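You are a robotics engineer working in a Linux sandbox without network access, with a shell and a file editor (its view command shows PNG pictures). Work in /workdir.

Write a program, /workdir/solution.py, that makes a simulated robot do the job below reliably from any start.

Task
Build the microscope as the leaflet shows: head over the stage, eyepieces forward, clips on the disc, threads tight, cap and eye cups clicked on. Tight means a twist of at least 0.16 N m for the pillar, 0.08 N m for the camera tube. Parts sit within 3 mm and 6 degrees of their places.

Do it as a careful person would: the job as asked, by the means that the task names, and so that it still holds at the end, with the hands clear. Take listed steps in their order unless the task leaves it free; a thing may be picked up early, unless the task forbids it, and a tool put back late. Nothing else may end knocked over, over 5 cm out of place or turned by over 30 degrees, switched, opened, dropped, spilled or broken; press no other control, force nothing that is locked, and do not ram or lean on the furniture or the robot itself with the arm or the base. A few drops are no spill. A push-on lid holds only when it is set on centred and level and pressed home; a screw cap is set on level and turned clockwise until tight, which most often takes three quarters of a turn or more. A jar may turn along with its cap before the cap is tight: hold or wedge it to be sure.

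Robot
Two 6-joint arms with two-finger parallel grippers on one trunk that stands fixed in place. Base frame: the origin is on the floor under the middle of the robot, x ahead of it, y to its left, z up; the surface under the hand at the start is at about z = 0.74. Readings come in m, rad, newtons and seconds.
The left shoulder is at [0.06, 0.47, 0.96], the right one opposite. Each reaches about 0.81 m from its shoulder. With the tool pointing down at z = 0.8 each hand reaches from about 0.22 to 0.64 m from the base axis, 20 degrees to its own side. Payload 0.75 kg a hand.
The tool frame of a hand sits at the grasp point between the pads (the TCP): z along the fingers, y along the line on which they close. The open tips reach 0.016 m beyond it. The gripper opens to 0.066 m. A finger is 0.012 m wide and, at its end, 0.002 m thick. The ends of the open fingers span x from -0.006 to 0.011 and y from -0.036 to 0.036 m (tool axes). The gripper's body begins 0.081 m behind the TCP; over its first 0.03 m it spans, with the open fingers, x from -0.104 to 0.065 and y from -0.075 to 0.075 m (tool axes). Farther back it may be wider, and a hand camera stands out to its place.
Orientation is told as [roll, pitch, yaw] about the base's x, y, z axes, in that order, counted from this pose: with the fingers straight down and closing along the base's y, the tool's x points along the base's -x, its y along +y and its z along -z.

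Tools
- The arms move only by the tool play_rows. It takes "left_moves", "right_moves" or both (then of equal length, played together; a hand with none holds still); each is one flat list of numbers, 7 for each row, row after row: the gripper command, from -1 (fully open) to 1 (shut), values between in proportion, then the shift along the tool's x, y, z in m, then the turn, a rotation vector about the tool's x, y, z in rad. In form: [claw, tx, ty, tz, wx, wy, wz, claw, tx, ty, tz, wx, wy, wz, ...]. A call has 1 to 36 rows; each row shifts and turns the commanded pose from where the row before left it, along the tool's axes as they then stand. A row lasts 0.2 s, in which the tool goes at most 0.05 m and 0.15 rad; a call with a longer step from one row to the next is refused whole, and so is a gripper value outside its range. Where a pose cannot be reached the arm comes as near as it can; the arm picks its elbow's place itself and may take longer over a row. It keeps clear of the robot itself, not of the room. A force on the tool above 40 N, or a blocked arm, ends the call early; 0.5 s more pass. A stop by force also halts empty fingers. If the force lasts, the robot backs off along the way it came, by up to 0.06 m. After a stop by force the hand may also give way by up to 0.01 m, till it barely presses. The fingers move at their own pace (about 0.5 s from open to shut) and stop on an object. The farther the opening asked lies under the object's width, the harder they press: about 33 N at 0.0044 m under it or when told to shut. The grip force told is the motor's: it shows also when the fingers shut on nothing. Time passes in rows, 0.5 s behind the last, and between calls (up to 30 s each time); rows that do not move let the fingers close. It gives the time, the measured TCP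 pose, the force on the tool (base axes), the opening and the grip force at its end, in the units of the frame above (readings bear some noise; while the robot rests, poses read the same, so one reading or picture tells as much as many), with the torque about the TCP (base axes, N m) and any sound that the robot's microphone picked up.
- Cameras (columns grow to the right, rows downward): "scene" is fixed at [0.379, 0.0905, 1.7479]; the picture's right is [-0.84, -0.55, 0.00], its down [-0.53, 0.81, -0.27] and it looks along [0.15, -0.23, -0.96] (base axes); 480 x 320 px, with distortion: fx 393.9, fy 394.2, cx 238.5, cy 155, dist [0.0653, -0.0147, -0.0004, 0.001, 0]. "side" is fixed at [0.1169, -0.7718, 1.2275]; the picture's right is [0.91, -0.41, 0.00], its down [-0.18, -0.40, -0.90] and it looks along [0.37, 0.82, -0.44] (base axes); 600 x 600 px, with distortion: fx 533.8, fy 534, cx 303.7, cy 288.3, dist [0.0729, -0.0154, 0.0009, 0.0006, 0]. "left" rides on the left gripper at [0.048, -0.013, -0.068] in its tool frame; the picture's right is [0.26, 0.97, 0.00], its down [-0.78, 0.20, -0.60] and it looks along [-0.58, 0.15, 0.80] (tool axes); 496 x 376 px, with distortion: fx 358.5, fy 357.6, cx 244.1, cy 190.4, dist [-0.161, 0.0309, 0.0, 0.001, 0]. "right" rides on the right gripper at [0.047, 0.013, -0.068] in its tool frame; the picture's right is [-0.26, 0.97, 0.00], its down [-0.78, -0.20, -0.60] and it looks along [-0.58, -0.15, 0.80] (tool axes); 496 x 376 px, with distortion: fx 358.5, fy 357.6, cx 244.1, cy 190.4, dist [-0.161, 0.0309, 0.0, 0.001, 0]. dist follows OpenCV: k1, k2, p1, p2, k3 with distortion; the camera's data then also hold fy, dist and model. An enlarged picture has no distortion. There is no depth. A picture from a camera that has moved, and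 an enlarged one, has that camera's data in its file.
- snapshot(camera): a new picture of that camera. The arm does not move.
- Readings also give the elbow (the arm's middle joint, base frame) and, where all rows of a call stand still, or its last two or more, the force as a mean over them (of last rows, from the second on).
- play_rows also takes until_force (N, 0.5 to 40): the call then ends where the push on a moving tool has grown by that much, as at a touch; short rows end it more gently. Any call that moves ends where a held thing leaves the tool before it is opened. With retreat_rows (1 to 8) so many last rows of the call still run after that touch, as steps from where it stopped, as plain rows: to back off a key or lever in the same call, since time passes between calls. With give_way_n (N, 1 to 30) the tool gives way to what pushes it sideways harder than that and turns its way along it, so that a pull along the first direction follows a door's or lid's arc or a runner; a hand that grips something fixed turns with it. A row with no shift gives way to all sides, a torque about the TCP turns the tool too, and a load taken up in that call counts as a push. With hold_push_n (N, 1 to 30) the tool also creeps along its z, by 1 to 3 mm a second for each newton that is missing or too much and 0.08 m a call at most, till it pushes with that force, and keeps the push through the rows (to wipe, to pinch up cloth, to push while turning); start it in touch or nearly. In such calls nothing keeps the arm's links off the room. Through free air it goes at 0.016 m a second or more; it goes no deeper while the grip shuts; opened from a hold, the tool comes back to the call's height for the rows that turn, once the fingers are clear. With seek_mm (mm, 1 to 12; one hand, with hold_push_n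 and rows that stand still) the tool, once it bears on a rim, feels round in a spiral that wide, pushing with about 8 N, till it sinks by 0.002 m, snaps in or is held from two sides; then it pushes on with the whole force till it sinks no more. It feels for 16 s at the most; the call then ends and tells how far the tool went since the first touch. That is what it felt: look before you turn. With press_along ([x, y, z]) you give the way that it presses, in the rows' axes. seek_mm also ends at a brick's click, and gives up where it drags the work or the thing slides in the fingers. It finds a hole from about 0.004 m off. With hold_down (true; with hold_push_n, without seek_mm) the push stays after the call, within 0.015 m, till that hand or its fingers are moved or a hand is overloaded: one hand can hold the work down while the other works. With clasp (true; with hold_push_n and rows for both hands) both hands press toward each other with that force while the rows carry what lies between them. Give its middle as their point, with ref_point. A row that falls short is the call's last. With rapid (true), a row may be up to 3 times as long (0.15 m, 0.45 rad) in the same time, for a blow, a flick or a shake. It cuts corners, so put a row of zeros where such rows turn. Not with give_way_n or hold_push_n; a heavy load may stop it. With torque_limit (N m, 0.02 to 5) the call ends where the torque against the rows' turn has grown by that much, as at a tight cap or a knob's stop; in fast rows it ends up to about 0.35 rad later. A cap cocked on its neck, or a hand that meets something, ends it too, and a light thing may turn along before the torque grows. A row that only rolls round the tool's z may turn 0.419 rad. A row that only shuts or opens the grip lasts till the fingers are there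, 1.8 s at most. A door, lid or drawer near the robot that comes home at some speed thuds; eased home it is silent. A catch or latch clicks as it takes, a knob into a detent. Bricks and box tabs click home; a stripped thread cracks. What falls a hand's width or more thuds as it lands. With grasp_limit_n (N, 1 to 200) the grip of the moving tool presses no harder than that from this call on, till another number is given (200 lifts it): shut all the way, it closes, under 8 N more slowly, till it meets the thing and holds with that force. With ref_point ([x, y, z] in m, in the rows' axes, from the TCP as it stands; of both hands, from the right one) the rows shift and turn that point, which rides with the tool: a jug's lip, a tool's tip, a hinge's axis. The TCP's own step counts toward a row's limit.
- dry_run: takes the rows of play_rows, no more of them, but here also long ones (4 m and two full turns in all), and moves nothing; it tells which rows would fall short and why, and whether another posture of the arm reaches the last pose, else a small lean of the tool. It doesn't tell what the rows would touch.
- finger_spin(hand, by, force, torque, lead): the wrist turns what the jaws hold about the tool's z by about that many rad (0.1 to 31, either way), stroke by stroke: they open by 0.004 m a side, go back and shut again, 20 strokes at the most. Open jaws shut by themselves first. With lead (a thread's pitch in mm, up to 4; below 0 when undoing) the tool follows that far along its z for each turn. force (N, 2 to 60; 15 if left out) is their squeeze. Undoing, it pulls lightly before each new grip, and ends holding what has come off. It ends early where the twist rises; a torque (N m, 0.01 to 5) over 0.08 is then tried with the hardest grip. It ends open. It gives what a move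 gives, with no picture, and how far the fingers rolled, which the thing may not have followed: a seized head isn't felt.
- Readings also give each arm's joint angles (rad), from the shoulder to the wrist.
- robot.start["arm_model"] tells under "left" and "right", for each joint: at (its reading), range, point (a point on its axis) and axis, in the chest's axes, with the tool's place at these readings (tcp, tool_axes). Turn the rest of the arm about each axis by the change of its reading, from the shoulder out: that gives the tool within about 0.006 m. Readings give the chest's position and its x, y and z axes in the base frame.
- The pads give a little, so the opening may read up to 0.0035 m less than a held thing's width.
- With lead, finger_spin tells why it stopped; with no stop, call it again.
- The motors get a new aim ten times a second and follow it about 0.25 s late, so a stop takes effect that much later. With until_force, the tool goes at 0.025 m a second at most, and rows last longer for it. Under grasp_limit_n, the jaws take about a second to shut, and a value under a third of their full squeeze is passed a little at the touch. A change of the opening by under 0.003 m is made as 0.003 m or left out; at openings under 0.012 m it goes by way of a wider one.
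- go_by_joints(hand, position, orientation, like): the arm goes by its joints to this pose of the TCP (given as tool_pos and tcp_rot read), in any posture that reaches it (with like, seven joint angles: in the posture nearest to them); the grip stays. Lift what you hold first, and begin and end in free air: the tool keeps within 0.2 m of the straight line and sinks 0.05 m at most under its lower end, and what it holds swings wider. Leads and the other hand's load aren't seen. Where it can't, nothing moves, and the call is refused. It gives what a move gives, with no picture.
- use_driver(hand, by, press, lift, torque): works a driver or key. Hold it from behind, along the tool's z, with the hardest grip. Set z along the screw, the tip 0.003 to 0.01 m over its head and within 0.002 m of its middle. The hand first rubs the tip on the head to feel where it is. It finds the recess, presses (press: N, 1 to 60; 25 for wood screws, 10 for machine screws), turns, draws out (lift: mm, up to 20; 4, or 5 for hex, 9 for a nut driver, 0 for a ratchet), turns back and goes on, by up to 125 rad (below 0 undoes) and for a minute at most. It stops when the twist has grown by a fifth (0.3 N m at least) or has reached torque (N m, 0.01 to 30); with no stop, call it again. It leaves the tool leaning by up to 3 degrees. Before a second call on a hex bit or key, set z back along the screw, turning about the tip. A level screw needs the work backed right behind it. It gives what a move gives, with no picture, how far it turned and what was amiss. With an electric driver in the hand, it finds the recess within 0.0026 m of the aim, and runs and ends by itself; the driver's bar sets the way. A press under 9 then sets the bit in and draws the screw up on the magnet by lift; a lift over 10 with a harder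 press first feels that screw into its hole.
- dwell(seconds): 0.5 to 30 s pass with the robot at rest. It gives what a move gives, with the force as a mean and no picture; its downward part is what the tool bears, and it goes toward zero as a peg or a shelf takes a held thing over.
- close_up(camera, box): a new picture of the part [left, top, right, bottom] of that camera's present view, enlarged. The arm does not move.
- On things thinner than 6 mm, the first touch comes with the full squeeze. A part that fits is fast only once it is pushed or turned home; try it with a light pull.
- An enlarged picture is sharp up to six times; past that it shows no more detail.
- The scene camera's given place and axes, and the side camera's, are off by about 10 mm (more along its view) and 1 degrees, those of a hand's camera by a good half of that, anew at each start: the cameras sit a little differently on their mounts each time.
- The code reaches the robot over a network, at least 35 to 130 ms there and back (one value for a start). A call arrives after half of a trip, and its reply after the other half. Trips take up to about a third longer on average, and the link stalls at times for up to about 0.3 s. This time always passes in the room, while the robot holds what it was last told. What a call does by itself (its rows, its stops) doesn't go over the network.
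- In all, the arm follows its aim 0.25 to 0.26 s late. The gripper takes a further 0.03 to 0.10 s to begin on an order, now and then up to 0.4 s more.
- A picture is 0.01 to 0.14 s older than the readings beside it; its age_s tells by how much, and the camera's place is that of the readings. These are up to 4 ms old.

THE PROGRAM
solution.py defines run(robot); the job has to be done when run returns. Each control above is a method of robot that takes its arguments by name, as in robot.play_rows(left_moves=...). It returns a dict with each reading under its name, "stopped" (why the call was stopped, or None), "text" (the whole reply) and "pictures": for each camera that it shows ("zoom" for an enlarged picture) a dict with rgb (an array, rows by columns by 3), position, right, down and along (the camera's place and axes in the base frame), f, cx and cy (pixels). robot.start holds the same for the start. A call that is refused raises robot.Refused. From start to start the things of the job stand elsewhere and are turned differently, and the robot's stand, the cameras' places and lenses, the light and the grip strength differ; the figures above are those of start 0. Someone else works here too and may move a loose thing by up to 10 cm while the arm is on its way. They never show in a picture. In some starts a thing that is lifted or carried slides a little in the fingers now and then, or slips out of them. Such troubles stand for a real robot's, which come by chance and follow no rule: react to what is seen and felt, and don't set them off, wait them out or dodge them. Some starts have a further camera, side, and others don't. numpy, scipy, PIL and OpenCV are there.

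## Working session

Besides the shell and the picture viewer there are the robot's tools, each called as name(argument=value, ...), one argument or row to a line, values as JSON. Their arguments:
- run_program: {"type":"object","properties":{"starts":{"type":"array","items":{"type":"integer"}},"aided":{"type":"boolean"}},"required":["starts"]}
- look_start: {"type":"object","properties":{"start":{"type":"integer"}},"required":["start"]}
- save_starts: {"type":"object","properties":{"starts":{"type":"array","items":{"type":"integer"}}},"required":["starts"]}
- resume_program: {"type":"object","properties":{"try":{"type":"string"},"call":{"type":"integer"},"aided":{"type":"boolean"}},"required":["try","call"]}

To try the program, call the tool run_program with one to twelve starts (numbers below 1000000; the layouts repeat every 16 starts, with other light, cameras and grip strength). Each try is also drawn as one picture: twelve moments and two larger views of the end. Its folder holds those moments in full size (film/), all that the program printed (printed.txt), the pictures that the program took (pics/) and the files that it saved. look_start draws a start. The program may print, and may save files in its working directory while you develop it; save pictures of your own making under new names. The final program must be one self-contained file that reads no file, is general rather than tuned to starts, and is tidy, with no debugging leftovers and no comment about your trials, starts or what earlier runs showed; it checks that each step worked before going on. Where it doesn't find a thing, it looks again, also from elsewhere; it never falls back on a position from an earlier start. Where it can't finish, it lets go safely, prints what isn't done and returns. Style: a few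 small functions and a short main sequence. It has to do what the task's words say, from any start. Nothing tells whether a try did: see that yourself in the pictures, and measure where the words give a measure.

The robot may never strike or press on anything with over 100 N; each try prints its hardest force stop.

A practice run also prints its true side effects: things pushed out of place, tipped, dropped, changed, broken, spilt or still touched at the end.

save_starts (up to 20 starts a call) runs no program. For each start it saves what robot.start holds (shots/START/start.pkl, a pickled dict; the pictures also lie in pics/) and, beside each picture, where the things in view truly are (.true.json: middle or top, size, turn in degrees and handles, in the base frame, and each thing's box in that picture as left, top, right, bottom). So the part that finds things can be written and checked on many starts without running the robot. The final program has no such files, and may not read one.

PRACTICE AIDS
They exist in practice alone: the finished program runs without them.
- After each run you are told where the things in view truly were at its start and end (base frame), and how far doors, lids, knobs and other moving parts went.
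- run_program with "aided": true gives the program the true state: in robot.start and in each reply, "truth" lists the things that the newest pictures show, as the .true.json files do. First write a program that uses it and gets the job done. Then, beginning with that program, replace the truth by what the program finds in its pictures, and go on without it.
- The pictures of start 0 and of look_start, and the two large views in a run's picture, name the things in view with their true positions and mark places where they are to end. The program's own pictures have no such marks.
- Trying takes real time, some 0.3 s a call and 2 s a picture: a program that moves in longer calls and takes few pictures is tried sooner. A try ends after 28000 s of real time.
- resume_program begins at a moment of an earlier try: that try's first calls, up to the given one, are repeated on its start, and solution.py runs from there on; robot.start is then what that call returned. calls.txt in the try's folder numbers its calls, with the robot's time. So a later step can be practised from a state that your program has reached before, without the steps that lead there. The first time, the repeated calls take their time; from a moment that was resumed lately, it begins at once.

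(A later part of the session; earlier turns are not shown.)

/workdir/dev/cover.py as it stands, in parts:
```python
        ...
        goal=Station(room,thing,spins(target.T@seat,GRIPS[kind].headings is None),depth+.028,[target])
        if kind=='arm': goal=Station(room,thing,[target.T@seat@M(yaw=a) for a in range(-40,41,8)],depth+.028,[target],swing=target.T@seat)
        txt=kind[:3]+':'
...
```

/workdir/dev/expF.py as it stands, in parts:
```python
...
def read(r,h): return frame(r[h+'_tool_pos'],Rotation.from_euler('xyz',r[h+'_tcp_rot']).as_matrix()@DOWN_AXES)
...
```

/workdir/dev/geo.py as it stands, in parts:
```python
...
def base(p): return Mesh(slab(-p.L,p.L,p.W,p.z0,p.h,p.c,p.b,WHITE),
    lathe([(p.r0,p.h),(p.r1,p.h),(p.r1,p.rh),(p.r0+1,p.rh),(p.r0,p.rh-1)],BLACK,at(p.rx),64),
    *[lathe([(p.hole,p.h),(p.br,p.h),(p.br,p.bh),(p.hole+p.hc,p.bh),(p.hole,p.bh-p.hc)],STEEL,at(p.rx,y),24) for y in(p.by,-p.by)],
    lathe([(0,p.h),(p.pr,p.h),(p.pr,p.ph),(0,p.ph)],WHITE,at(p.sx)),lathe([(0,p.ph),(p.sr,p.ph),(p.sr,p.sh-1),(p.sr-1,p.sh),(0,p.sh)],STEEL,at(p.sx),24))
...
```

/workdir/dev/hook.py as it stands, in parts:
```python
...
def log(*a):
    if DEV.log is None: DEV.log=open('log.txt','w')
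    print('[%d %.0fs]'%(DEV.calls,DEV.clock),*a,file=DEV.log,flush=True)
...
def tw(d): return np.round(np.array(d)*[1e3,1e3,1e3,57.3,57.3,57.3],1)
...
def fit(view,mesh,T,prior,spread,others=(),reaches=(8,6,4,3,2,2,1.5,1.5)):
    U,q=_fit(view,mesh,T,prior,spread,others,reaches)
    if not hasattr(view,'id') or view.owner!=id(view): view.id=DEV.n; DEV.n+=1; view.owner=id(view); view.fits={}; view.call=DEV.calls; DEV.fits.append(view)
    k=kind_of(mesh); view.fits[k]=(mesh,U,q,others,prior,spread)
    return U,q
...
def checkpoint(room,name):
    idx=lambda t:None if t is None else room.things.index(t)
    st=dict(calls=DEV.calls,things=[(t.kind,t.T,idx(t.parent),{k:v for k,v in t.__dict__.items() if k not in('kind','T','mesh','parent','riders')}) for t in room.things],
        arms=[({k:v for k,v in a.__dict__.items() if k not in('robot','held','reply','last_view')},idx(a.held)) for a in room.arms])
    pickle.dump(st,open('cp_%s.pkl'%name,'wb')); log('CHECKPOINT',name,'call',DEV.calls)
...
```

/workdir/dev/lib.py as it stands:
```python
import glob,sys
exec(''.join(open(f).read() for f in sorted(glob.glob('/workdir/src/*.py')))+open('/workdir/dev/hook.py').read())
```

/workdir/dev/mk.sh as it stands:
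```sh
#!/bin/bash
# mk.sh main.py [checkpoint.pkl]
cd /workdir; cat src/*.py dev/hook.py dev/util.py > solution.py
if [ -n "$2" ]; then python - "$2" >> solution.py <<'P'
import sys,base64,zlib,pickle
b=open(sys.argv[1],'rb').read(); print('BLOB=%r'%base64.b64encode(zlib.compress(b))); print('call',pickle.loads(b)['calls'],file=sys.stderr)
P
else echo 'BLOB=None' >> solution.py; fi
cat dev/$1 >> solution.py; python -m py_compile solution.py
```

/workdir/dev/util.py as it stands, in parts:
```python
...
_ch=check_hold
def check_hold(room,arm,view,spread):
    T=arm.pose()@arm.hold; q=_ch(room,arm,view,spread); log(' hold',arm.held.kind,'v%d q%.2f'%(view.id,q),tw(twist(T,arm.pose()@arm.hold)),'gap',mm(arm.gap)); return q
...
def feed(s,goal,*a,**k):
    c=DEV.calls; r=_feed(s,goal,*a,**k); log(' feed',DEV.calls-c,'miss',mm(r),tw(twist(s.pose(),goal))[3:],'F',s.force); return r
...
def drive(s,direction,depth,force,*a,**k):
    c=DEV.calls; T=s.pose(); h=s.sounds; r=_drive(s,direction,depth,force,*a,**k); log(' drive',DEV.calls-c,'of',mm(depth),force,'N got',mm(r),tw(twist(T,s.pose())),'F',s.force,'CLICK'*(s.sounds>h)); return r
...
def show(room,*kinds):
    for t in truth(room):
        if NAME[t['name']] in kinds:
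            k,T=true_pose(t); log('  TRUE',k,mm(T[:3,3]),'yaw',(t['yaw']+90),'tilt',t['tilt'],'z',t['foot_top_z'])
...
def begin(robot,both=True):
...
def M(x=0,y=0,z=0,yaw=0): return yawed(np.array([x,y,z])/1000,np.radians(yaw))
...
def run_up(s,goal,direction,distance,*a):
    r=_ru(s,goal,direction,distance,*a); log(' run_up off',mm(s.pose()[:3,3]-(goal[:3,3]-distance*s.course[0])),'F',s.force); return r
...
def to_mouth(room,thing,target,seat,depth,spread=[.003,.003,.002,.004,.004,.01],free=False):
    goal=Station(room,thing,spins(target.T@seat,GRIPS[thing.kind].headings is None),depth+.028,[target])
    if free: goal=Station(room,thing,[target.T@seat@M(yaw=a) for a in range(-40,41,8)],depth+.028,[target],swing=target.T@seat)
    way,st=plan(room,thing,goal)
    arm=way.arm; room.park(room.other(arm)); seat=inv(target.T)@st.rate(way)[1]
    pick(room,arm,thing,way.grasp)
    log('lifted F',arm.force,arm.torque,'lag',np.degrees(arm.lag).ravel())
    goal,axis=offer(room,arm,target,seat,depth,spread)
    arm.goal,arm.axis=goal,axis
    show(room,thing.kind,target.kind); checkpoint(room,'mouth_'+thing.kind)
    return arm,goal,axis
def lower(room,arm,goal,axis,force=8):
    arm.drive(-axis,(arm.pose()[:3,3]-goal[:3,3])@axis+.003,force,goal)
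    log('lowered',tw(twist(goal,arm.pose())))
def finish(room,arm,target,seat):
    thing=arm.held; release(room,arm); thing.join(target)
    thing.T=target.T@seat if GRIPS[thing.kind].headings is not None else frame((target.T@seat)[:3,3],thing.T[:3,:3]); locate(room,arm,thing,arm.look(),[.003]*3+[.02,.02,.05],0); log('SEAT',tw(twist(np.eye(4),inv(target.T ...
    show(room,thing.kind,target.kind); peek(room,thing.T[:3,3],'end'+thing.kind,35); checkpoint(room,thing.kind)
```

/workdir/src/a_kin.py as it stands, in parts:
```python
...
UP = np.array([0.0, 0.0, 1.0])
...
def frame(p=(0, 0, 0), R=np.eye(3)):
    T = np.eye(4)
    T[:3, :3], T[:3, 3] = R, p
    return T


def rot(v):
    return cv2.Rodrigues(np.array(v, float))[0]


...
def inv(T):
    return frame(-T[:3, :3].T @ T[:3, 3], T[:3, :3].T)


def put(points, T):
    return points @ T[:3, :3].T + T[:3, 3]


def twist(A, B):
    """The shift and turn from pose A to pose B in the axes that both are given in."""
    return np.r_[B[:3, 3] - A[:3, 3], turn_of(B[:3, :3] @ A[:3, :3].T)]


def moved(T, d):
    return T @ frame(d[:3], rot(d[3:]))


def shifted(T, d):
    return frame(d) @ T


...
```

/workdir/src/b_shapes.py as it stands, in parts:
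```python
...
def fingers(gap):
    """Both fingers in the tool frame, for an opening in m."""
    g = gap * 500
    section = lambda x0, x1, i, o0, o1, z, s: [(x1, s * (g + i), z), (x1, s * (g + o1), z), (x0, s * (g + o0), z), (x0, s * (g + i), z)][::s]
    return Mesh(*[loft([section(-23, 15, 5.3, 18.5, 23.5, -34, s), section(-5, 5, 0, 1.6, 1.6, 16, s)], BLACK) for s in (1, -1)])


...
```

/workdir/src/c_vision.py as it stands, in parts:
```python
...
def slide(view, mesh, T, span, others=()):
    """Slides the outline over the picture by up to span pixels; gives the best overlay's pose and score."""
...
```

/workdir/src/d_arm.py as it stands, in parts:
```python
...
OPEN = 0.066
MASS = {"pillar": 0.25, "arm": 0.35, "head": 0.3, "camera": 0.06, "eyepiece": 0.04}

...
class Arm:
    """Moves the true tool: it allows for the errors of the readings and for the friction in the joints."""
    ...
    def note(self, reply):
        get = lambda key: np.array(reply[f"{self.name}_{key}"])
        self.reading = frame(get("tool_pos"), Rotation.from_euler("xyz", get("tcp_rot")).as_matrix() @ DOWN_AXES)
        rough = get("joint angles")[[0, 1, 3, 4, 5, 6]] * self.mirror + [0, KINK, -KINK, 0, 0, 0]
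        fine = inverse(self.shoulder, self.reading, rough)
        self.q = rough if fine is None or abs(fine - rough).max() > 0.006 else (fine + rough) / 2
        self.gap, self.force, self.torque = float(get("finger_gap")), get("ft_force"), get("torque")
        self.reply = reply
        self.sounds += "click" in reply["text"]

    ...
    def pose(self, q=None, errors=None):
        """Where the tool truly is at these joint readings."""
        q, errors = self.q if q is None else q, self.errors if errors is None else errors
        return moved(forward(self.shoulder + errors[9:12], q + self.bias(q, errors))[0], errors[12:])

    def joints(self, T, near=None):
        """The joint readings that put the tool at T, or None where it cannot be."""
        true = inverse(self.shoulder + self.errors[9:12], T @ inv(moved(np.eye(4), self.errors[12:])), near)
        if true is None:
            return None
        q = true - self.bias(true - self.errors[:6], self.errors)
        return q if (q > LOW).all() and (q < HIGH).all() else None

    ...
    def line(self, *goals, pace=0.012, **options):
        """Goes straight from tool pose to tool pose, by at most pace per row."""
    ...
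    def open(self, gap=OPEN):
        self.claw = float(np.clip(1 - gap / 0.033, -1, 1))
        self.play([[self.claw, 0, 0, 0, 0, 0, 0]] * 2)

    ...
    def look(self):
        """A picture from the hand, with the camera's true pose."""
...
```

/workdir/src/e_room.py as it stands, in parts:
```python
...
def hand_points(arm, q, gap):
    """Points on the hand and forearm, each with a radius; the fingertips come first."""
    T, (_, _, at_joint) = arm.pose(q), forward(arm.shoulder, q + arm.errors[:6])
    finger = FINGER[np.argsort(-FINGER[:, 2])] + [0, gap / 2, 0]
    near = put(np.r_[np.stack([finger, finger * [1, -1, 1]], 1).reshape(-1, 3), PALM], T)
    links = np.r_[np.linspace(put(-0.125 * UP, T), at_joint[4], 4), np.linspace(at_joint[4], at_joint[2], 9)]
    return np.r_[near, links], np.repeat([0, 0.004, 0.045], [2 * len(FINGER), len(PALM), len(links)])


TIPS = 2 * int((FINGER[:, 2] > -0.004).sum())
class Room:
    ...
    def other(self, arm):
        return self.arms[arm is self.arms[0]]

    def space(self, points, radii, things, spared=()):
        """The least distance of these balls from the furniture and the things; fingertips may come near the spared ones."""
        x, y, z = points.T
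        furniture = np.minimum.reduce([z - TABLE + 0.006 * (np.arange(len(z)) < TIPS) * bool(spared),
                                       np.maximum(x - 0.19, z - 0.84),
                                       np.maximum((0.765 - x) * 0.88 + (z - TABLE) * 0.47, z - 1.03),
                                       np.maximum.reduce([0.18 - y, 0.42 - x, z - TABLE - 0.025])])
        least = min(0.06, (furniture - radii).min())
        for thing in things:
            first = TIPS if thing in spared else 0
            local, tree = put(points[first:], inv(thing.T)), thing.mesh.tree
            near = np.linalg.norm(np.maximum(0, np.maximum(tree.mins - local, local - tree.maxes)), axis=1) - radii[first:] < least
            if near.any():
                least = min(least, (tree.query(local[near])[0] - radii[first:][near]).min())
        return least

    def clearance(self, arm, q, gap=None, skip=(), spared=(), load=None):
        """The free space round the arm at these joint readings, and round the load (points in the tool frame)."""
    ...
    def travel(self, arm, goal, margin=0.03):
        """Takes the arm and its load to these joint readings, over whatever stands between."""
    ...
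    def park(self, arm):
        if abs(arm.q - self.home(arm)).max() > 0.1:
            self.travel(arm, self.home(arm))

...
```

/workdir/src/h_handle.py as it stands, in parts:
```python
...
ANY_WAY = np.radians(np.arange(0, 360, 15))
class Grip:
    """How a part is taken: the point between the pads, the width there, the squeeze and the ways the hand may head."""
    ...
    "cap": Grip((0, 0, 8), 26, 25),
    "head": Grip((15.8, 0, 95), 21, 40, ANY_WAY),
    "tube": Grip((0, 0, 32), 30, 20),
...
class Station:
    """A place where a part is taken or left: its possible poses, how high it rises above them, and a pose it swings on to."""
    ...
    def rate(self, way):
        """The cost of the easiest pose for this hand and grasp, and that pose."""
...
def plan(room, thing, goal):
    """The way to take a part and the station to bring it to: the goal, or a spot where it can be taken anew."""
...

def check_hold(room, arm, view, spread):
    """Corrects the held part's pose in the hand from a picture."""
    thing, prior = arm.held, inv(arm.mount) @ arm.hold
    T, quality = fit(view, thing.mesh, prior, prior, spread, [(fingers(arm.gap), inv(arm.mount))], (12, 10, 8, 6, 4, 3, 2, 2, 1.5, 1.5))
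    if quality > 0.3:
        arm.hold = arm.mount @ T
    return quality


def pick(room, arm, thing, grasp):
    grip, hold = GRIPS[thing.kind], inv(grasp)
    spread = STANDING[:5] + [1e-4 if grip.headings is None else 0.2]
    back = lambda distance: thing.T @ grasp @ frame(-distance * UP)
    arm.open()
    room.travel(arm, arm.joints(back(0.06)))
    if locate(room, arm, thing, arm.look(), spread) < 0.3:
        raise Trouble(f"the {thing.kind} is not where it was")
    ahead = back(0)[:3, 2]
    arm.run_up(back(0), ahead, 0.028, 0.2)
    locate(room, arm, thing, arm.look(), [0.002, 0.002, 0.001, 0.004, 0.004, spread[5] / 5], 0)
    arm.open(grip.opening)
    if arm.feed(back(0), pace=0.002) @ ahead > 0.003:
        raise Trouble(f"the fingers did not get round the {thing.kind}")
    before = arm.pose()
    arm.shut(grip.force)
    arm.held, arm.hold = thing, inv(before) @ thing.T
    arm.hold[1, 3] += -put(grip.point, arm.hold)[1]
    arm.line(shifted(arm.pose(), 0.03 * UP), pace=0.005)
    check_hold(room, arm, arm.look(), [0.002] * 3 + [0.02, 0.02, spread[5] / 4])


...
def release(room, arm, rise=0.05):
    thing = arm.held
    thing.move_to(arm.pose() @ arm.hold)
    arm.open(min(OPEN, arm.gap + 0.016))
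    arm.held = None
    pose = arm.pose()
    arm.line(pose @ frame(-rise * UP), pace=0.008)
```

View /workdir/pics/a.png

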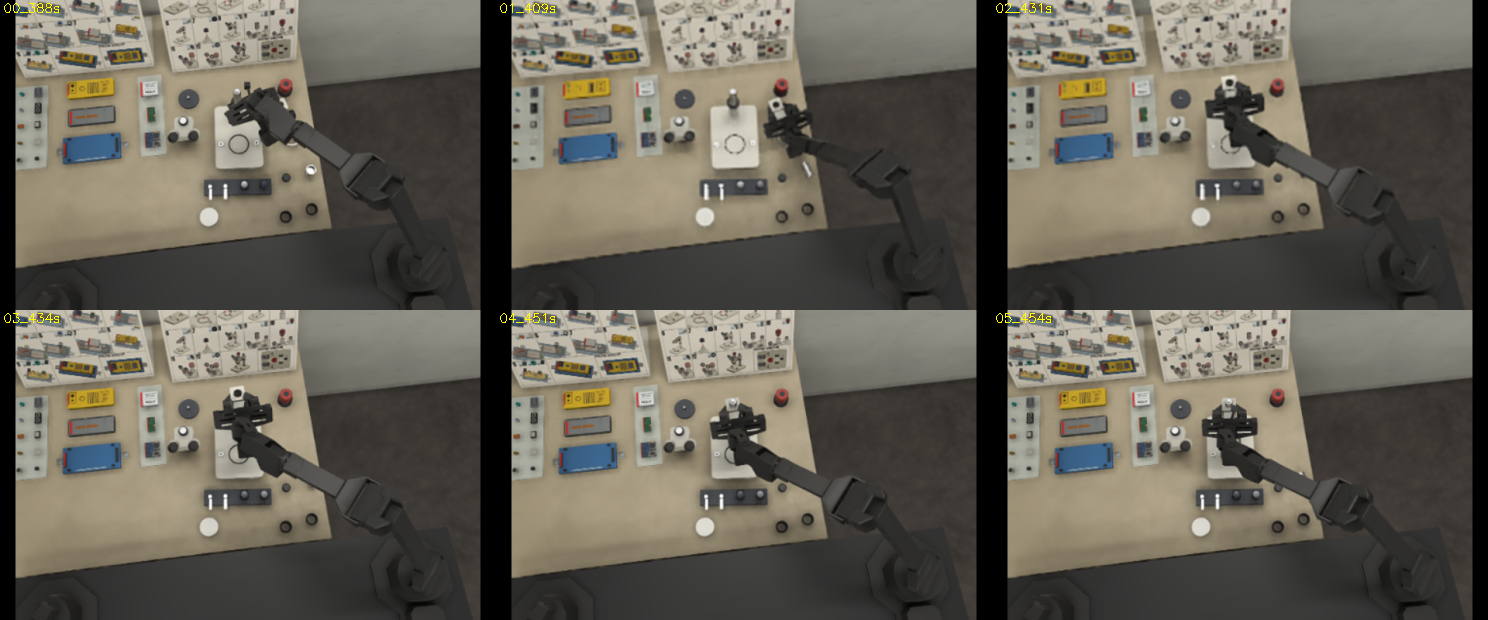

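```bash
cd /workdir
python - <<'E'
s=open('src/e_room.py').read()
s=s.replace("np.repeat([0, 0.004, 0.045]","np.repeat([0, 0.01, 0.045]")
open('src/e_room.py','w').write(s)
s=open('src/d_arm.py').read()
s=s.replace('self.sounds += "click" in reply["text"]','self.sounds += "click" in reply["text"] or "snap" in reply["text"]').replace('"head": 0.3,','"head": 0.55,')
open('src/d_arm.py','w').write(s)
s=open('src/h_handle.py').read()
s=s.replace('"head": Grip((15.8, 0, 95), 21, 40, ANY_WAY),','"head": Grip((18, 0, 80), 57.2, 40, [0], range(0, 40, 5)),')
s=s.replace("arm.run_up(back(0), ahead, 0.028, 0.2)","arm.run_up(back(0), ahead, 0.028, min(0.2, 12 * (grip.opening - grip.width)))")
a=s.index("def check_hold("); b=s.index("def pick(")
s=s[:a]+'''def check_hold(room, arm, view, spread):
    """Corrects the held part's pose in the hand from a picture, also where it has slid between the pads."""
    mesh, camera, reaches = arm.held.mesh, inv(arm.mount), (12, 10, 8, 6, 4, 3, 2, 2, 1.5, 1.5)
    others, prior = [(fingers(arm.gap), camera)], camera @ arm.hold
    T, quality = fit(view, mesh, prior, prior, spread, others, reaches)
    if quality < 0.8:
        loose = [0.004] * 3 + [0.06, 0.06, 5 * spread[5]]
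        starts = [camera @ frame(0.008 * UP, rot([0, a, 0])) @ frame(-0.008 * UP) @ arm.hold for a in (0, -0.09, 0.09)]
        starts += [slide(view, mesh, start, 30, others)[0] for start in starts]
        slid = max((fit(view, mesh, start, prior, loose, others, reaches[2:]) for start in starts), key=lambda found: found[1])
        if slid[1] > quality + 0.1:
            T, quality = slid
    if quality > 0.3:
        arm.hold = arm.mount @ T
    return quality


'''+s[b:]
open('src/h_handle.py','w').write(s)
s=open('dev/cover.py').read()
s=s.replace("if kind=='arm': goal=Station(room,thing,[target.T@seat@M(yaw=a) for a in range(-40,41,8)]","if kind in('arm','head'): goal=Station(room,thing,[target.T@seat@M(yaw=a) for a in range(-48,49,8)]")
open('dev/cover.py','w').write(s)
s=open('dev/util.py').read()
s=s.replace("range(-40,41,8)","range(-48,49,8)")
s=s.replace("""    arm=way.arm; room.park(room.other(arm)); seat=inv""","""    while st is not goal:
        arm=way.arm; room.park(room.other(arm)); pick(room,arm,thing,way.grasp); T=st.rate(way)[1]; G=T@inv(arm.hold); log('lifted F',arm.force,arm.torque)
        room.travel(arm,arm.joints(shifted(G,.03*UP)),.02); check_hold(room,arm,arm.look(),[.001]*3+[.01]*3); G=T@inv(arm.hold)
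        arm.run_up(G,-UP,.012); arm.feed(G,arm.hold[:3,3],.002,.002); arm.drive(-UP,.006,3); release(room,arm); show(room,thing.kind); checkpoint(room,'spot')
        way,st=plan(room,thing,goal)
    arm=way.arm; room.park(room.other(arm)); seat=inv""")
s+='''def swing(room,arm,final):
    T=arm.pose()@arm.hold; d=twist(np.eye(4),inv(T)@final); log('swing',tw(d))
    arm.line(*[moved(T,d*k)@inv(arm.hold) for k in np.linspace(0,1,8)[1:]]); log('swung',tw(twist(arm.pose()@arm.hold,final)),arm.force,arm.torque)
    show(room,'arm','base',arm.held.kind)
'''
open('dev/util.py','w').write(s)
E
export OMP_NUM_THREADS=1 OPENBLAS_NUM_THREADS=1; (python dev/cover.py 0 1 2 3 4 5 6 7 > /tmp/c1 2>&1 & python dev/cover.py 8 9 10 11 12 13 14 15 > /tmp/c2 2>&1; wait); cat /tmp/c1 /tmp/c2 | cut -d' ' -f1,5-9,11,16; grep -c NONE /tmp/c1 /tmp/c2
```

```text
0 pil:L70^(2.6) col:R40(1.4) arm:R45^(2.9) cap:R40^(1.9) hea:L25^>R30(1.5) cam:R50^(1.0) 19s
1 pil:L70^(2.8) col:R40(1.1) arm:R50^(1.3) cap:R40^(1.3) hea:L15>R25^(1.3) cam:R50^(0.9) 21s
2 pil:L50>L60^(1.1) col:L40(3.1) arm:R25^>L55(1.8) cap:R20^>L50(1.2) hea:L35(1.2) cam:R50^(2.6) 52s
3 pil:L70^(1.7) col:R30(2.0) arm:R45^(1.4) cap:R30^(1.9) hea:L20^>R25^(1.3) cam:R50^(0.9) 25s
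4 pil:L70^(1.5) col:R30^>R40(1.1) arm:R50^f(1.3) cap:R40^(1.3) hea:L20>R25^(1.4) cam:R50^(0.9) 48s
5 pil:L60^>R60^(1.0) col:L30^>R40(1.6) arm:R50^(1.5) cap:R40^(1.9) hea:L15^>R30(0.9) cam:R50^(1.0) 45s
6 pil:L70^(1.6) col:R30^>R40(2.3) arm:R25^>R55^(1.9) cap:R40^(3.4) hea:L20^>R35(1.3) cam:R50^(1.0) 62s
7 pil:L70^(1.8) col:R30(1.6) arm:R40^(1.2) cap:R30^(1.4) hea:L30>R20^(1.1) cam:R40^(0.8) 28s
8 pil:L70^(2.0) col:R30^>R50(1.5) arm:R50f>R50^(1.8) cap:R50(1.2) hea:L20^>R30(1.2) cam:R50^(1.0) 54s
9 pil:L60>R60^(1.1) col:R30^>R50(1.5) arm:R25^>R55^(1.6) cap:R20^>R50(1.2) hea:L25^>R30(1.4) cam:R50^(1.0) 128s
10 pil:L70^(2.2) col:R30^>R50(1.6) arm:R50(1.6) cap:R30^>R50(1.4) hea:L25^>R30(1.2) cam:R50^(1.0) 90s
11 pil:L60^(1.8) col:R40(3.2) arm:R25^>R50^(1.8) cap:R10^>R50(1.2) hea:L25^>R30(0.9) cam:R50^(1.0) 60s
12 pil:L60^(3.3) col:R30(1.6) arm:R40^(1.3) cap:R30^(1.4) hea:L20>R20^(1.1) cam:R40^(0.8) 27s
13 pil:L70^(1.8) col:R30^>R40(1.2) arm:R50^f(1.3) cap:R40^(1.4) hea:L20^>R25^(1.3) cam:R50^(0.9) 42s
14 pil:L70^(1.6) col:R30(2.9) arm:R40^(1.6) cap:R10^>R40^(1.3) hea:L25^>R25^(1.2) cam:R50^(0.9) 41s
15 pil:NONE col:R30(2.9) arm:R45^(1.4) cap:R30^(3.4) hea:L25^>R25^(1.2) cam:R50^(0.9) 65s
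/tmp/c1:0
/tmp/c2:1
```

```bash
cd /workdir; python - <<'E'
s=open('src/e_room.py').read()
old=s[s.index("            first = TIPS if thing in spared else 0"):s.index("        return least\n\n    def clearance")]
s=s.replace(old,'''            first, room_for = (TIPS, np.maximum(radii[TIPS:] - 0.007, 0)) if thing in spared else (0, radii)
            local, tree = put(points[first:], inv(thing.T)), thing.mesh.tree
            near = np.linalg.norm(np.maximum(0, np.maximum(tree.mins - local, local - tree.maxes)), axis=1) - room_for < least
            if near.any():
                least = min(least, (tree.query(local[near])[0] - room_for[near]).min())
''')
open('src/e_room.py','w').write(s)
E
cat > dev/m6.py <<'E'
def main(robot):
    room=begin(robot); o=room.one; base=o('base'); P=o('pillar'); seat=M(0,0,99,np.degrees(twist(P.T,base.T)[5]))
    arm,goal,axis=to_mouth(room,o('arm'),P,seat,.072,free=True)
    lower(room,arm,arm.goal,axis,10); show(room,'arm','base')
    swing(room,arm,P.T@seat); finish(room,arm,P,seat)
    arm,goal,axis=to_mouth(room,o('cap'),P,M(0,0,171),.007)
    lower(room,arm,goal,axis,16); show(room,'cap'); finish(room,arm,P,M(0,0,171))
    arm,goal,axis=to_mouth(room,o('head'),o('arm'),M(-100,0,-28),.046,[.003,.003,.002,.02,.02,.03],free=True)
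    lower(room,arm,goal,axis,12); show(room,'head','arm'); swing(room,arm,o('arm').T@M(-100,0,-28)); finish(room,arm,o('arm'),M(-100,0,-28))
    arm,goal,axis=to_mouth(room,o('tube'),o('head'),M(15.8,0,90.5),.009,[.003,.003,.002,.02,.02,.03])
    lower(room,arm,goal,axis,5); show(room,'tube','head','arm'); finish(room,arm,o('head'),M(15.8,0,94))
E
bash dev/mk.sh m6.py runs/024_start4/cp_collar.pkl
```

```text
call 267
```

resume_program(
  try="024_start4",
  call=267,
  aided=true,
)

```text
start 4: the program crashed; ended at 529 s after 117 calls; force stops 0; side effects: none; picture: runs/030_start4/film.png
truly, at the start (base frame, m): microscope base middle [0.507, -0.052, 0.759], turned -94.0 degrees; stage disc middle [0.266, 0.066, 0.744], turned -88.0 degrees; stage clip middle [0.339, 0.054, 0.759], turned 174.0 degrees; stage clip middle [0.335, 0.008, 0.759], turned 174.0 degrees; stop collar middle [0.266, -0.06, 0.747], turned -91.0 degrees; focus arm middle [0.532, -0.208, 0.766], turned -76.0 degrees; microscope head middle [0.523, 0.112, 0.8], turned -93.0 degrees; eyepiece middle [0.345, -0.051, 0.765], turned -96.0 degrees; eyepiece middle [0.339, -0.111, 0.765], turned -96.0 degrees; microscope camera middle [0.656, -0.223, 0.767], turned -93.0 degrees; pillar middle [0.661, 0.095, 0.837], turned -53.0 degrees; pillar cap middle [0.359, -0.184, 0.748], turned -83.0 degrees; eye cup middle [0.239, -0.165, 0.748], turned -67.0 degrees; eye cup middle [0.253, -0.246, 0.748], turned -98.0 degrees; camera tube middle [0.367, -0.259, 0.762], turned -97.0 degrees; eyepiece rest middle [0.347, -0.031, 0.748], turned -96.0 degrees
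truly, at the end (base frame, m): microscope base middle [0.508, -0.052, 0.759], turned -94.0 degrees; stage disc middle [0.266, 0.066, 0.744], turned -88.0 degrees; stage clip middle [0.339, 0.054, 0.759], turned 174.0 degrees; stage clip middle [0.335, 0.008, 0.759], turned 174.0 degrees; stop collar middle [0.58, -0.057, 0.859], turned 100.0 degrees; focus arm middle [0.524, -0.053, 0.891], turned -95.0 degrees; microscope head middle [0.461, 0.082, 0.8], turned -93.0 degrees; eyepiece middle [0.345, -0.051, 0.765], turned -96.0 degrees; eyepiece middle [0.339, -0.111, 0.765], turned -96.0 degrees; microscope camera middle [0.656, -0.223, 0.767], turned -93.0 degrees; pillar middle [0.58, -0.057, 0.856], turned -27.0 degrees; pillar cap middle [0.58, -0.057, 0.946], turned 130.0 degrees; eye cup middle [0.239, -0.165, 0.748], turned -67.0 degrees; eye cup middle [0.253, -0.246, 0.748], turned -98.0 degrees; camera tube middle [0.367, -0.259, 0.762], turned -97.0 degrees; logic board middle [0.53, 0.22, 0.753], turned -90.0 degrees
Traceback (most recent call last):
  File "solution.py", line 1107, in run
    try: main(robot)
         ~~~~^^^^^^^
  File "solution.py", line 1214, in main
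    arm,goal,axis=to_mouth(room,o('head'),o('arm'),M(-100,0,-28),.046,[.003,.003,.002,.02,.02,.03],free=True)
                  ~~~~~~~~^^^^^^^^^^^^^^^^^^^^^^^^^^^^^^^^^^^^^^^^^^^^^^^^^^^^^^^^^^^^^^^^^^^^^^^^^^^^^^^^^^^
  File "solution.py", line 1184, in to_mouth
    arm=way.arm; room.park(room.other(arm)); pick(room,arm,thing,way.grasp); T=st.rate(way)[1]; G=T@inv(arm.hold); log('lifted F',arm.force,arm.torque)
                                             ~~~~^^^^^^^^^^^^^^^^^^^^^^^^^^
  File "solution.py", line 964, in pick
    raise Trouble(f"the {thing.kind} is not where it was")
<run_path>.Trouble: the head is not where it was
```

```bash
cd /workdir; grep -v "run_up\|TRUE pillar\|TRUE base" runs/030_start4/log.txt
```

```text
[268 0s] plan arm direct R35^ h0 [  34   52   79  -40   16 -128] [  44   53   50  -16   41 -157] cost 2.2 cpu 1.1
[271 394s]  locate arm v0 q0.77 [ 2.3 -0.9 -0.1 -0.  -0.   0.6] at [ 588.2 -195.5  739.9]
[273 396s]  locate arm v1 q0.75 [-0.6 -1.1 -1.  -0.1 -0.   0. ] at [ 587.7 -196.6  738.8]
[282 404s]  feed 8 miss [ 0.2  0.8 -0.4] [-0.2 -0.2  0.2] F [-3.6 -3.   0.8]
[285 408s]  hold arm v2 q0.69 [ 0.   0.   1.9  0.1  0.2 -0.3] gap 39.8
[285 408s] lifted F [-0.2  0.2 -5.3] [ 0.07 -0.13  0.03] lag [-0.01  0.04  0.08  0.   -0.11  0.   -0.03  0.14  0.36  0.   -0.12  0.  ]
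[287 412s]  hold arm v3 q0.65 [-0.   0.   0.1  0.1  0.   0. ] gap 39.8
[287 412s]  locate pillar v3 q0.78 [ 0.5  0.3  0.4 -0.   0.   0. ] at [580.7 -56.5 767.4]
[291 418s]  feed 2 miss [-3.3  0.9 -7.3] [-0.   0.   0.3] F [ 7.1  6.4 -2.3]
[292 418s]  hold arm v4 q0.67 [ 0.   0.1  0.   0.1 -0.  -0. ] gap 39.8
[292 418s]  locate pillar v4 q0.00 [0. 0. 0. 0. 0. 0.] at [580.7 -56.5 767.4]
[299 424s]  feed 7 miss [0.4 0.1 0.3] [-0.   0.1  0.5] F [ 6.2  6.6 -1.9]
[301 424s]   TRUE arm [579.9 -56.6 937. ] yaw 27.0 tilt 0 z [0.937, 0.99]
[301 424s] CHECKPOINT mouth_arm call 301
[311 432s]  drive 10 of 76.2 10 N got 1.0 [-0.9 -0.2 -0.9  0.2  0.1 -0.3] F [ 3.6  3.7 -3.9] 
[311 432s] lowered [-1.4 -0.3 72.3  0.3  0.  -0.9]
[313 432s]   TRUE arm [578.9 -55.6 936. ] yaw 27.0 tilt 0 z [0.936, 0.989]
[313 432s] swing [  1.2  -0.8 -72.3  -0.3   0.  -31.1]
[314 436s] swung [ 0.4  1.  -0.6 -0.  -0.4  0.5] [-16.1 -15.2   1.9] [0.11 0.14 0.04]
[316 436s]   TRUE arm [579.8 -56.9 865. ] yaw -5.0 tilt 0 z [0.865, 0.918]
[319 439s]  locate arm v5 q0.64 [-0.7 -1.   0.5 -0.1 -0.9 -0.6] at [580.  -57.6 866.9]
[319 439s] SEAT [-0.6 -1.   0.5 -0.  -0.9 -0.6]
[321 439s]   TRUE arm [579.8 -57.9 864. ] yaw -5.0 tilt 1 z [0.864, 0.918]
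[322 439s] CHECKPOINT arm call 322
[322 439s] plan cap direct R40^ h0 [34 63 66 20 81 33] [  44   49   51  -21   39 -152] cost 1.3 cpu 0.8
[326 450s]  locate cap v6 q0.83 [-0.9 -3.1 -0.8 -0.   0.  -0. ] at [ 358.1 -187.1  739.2]
[328 453s]  locate cap v7 q0.84 [ 0.1  0.5  0.2 -0.   0.  -0. ] at [ 358.2 -186.6  739.4]
[337 460s]  feed 8 miss [-0.2  0.3 -0.3] [0.4 0.4 0.4] F [ 3.7  3.7 -2.8]
[340 465s]  hold cap v8 q0.83 [ 1.2 -0.1  0.  -0.3  0.1  0. ] gap 24.8
[340 465s] lifted F [ 4.3  2.8 -1.9] [ 0.03 -0.09  0.  ] lag [-0.06 -0.07  0.06  0.   -0.17  0.   -0.02  0.2   0.55  0.   -0.18  0.  ]
[343 476s]  hold cap v9 q0.83 [-0. -0.  0.  0.  0.  0.] gap 24.8
[343 476s]  locate pillar v9 q0.82 [-0.7 -0.6  0.1  0.  -0.   0. ] at [580.  -57.1 767.5]
[348 482s]  feed 3 miss [-2.6  0.1 -7. ] [-0.   0.1  0.3] F [5.1 5.1 0.1]
[349 482s]  hold cap v10 q0.89 [-0.  -0.  -0.  -0.   0.1  0. ] gap 24.8
[349 482s]  locate pillar v10 q0.41 [-0.  -0.2 -0.   0.  -0.   0. ] at [580.  -57.3 767.5]
[357 488s]  feed 8 miss [ 0.3 -0.2 -0.5] [-0.1  0.2  0.6] F [4.6 5.9 0.5]
[359 488s]   TRUE cap [580. -56. 946.] yaw 221.0 tilt 0 z [0.946, 0.963]
[359 488s]   TRUE cap [579. -56. 946.] yaw 221.0 tilt 0 z [0.946, 0.963]
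[359 488s] CHECKPOINT mouth_cap call 359
[369 496s] TEXT heard: snap
[370 497s]  drive 11 of 11.9 16 N got 8.9 [ 1.  -0.2 -8.8 -0.2 -0.3 -0.4] F [-7.6 -6.9  4.2] CLICK
[370 497s] lowered [ 0.6  0.1  0.1 -0.1 -0.5 -0.9]
[372 497s]   TRUE cap [580. -57. 938.] yaw 220.0 tilt 1 z [0.938, 0.955]
[375 501s]  locate cap v11 q0.92 [-0.   0.4  0.2  0.1  0.1  0. ] at [580.  -57.  938.6]
[375 501s] SEAT [-0.1  0.4  0.2 -0.1 -0.4 29.1]
[377 501s]   TRUE cap [580. -57. 938.] yaw 220.0 tilt 0 z [0.938, 0.954]
[378 501s] CHECKPOINT cap call 378
[378 501s] plan head SPOT L20^ h0 [-41  60  50  16  55 133] [-74  58  54  23  68  84] cost 0.8 cpu 2.2
[384 528s]  locate head v12 q0.05 [0. 0. 0. 0. 0. 0.] at [536.  111.3 740. ]
```

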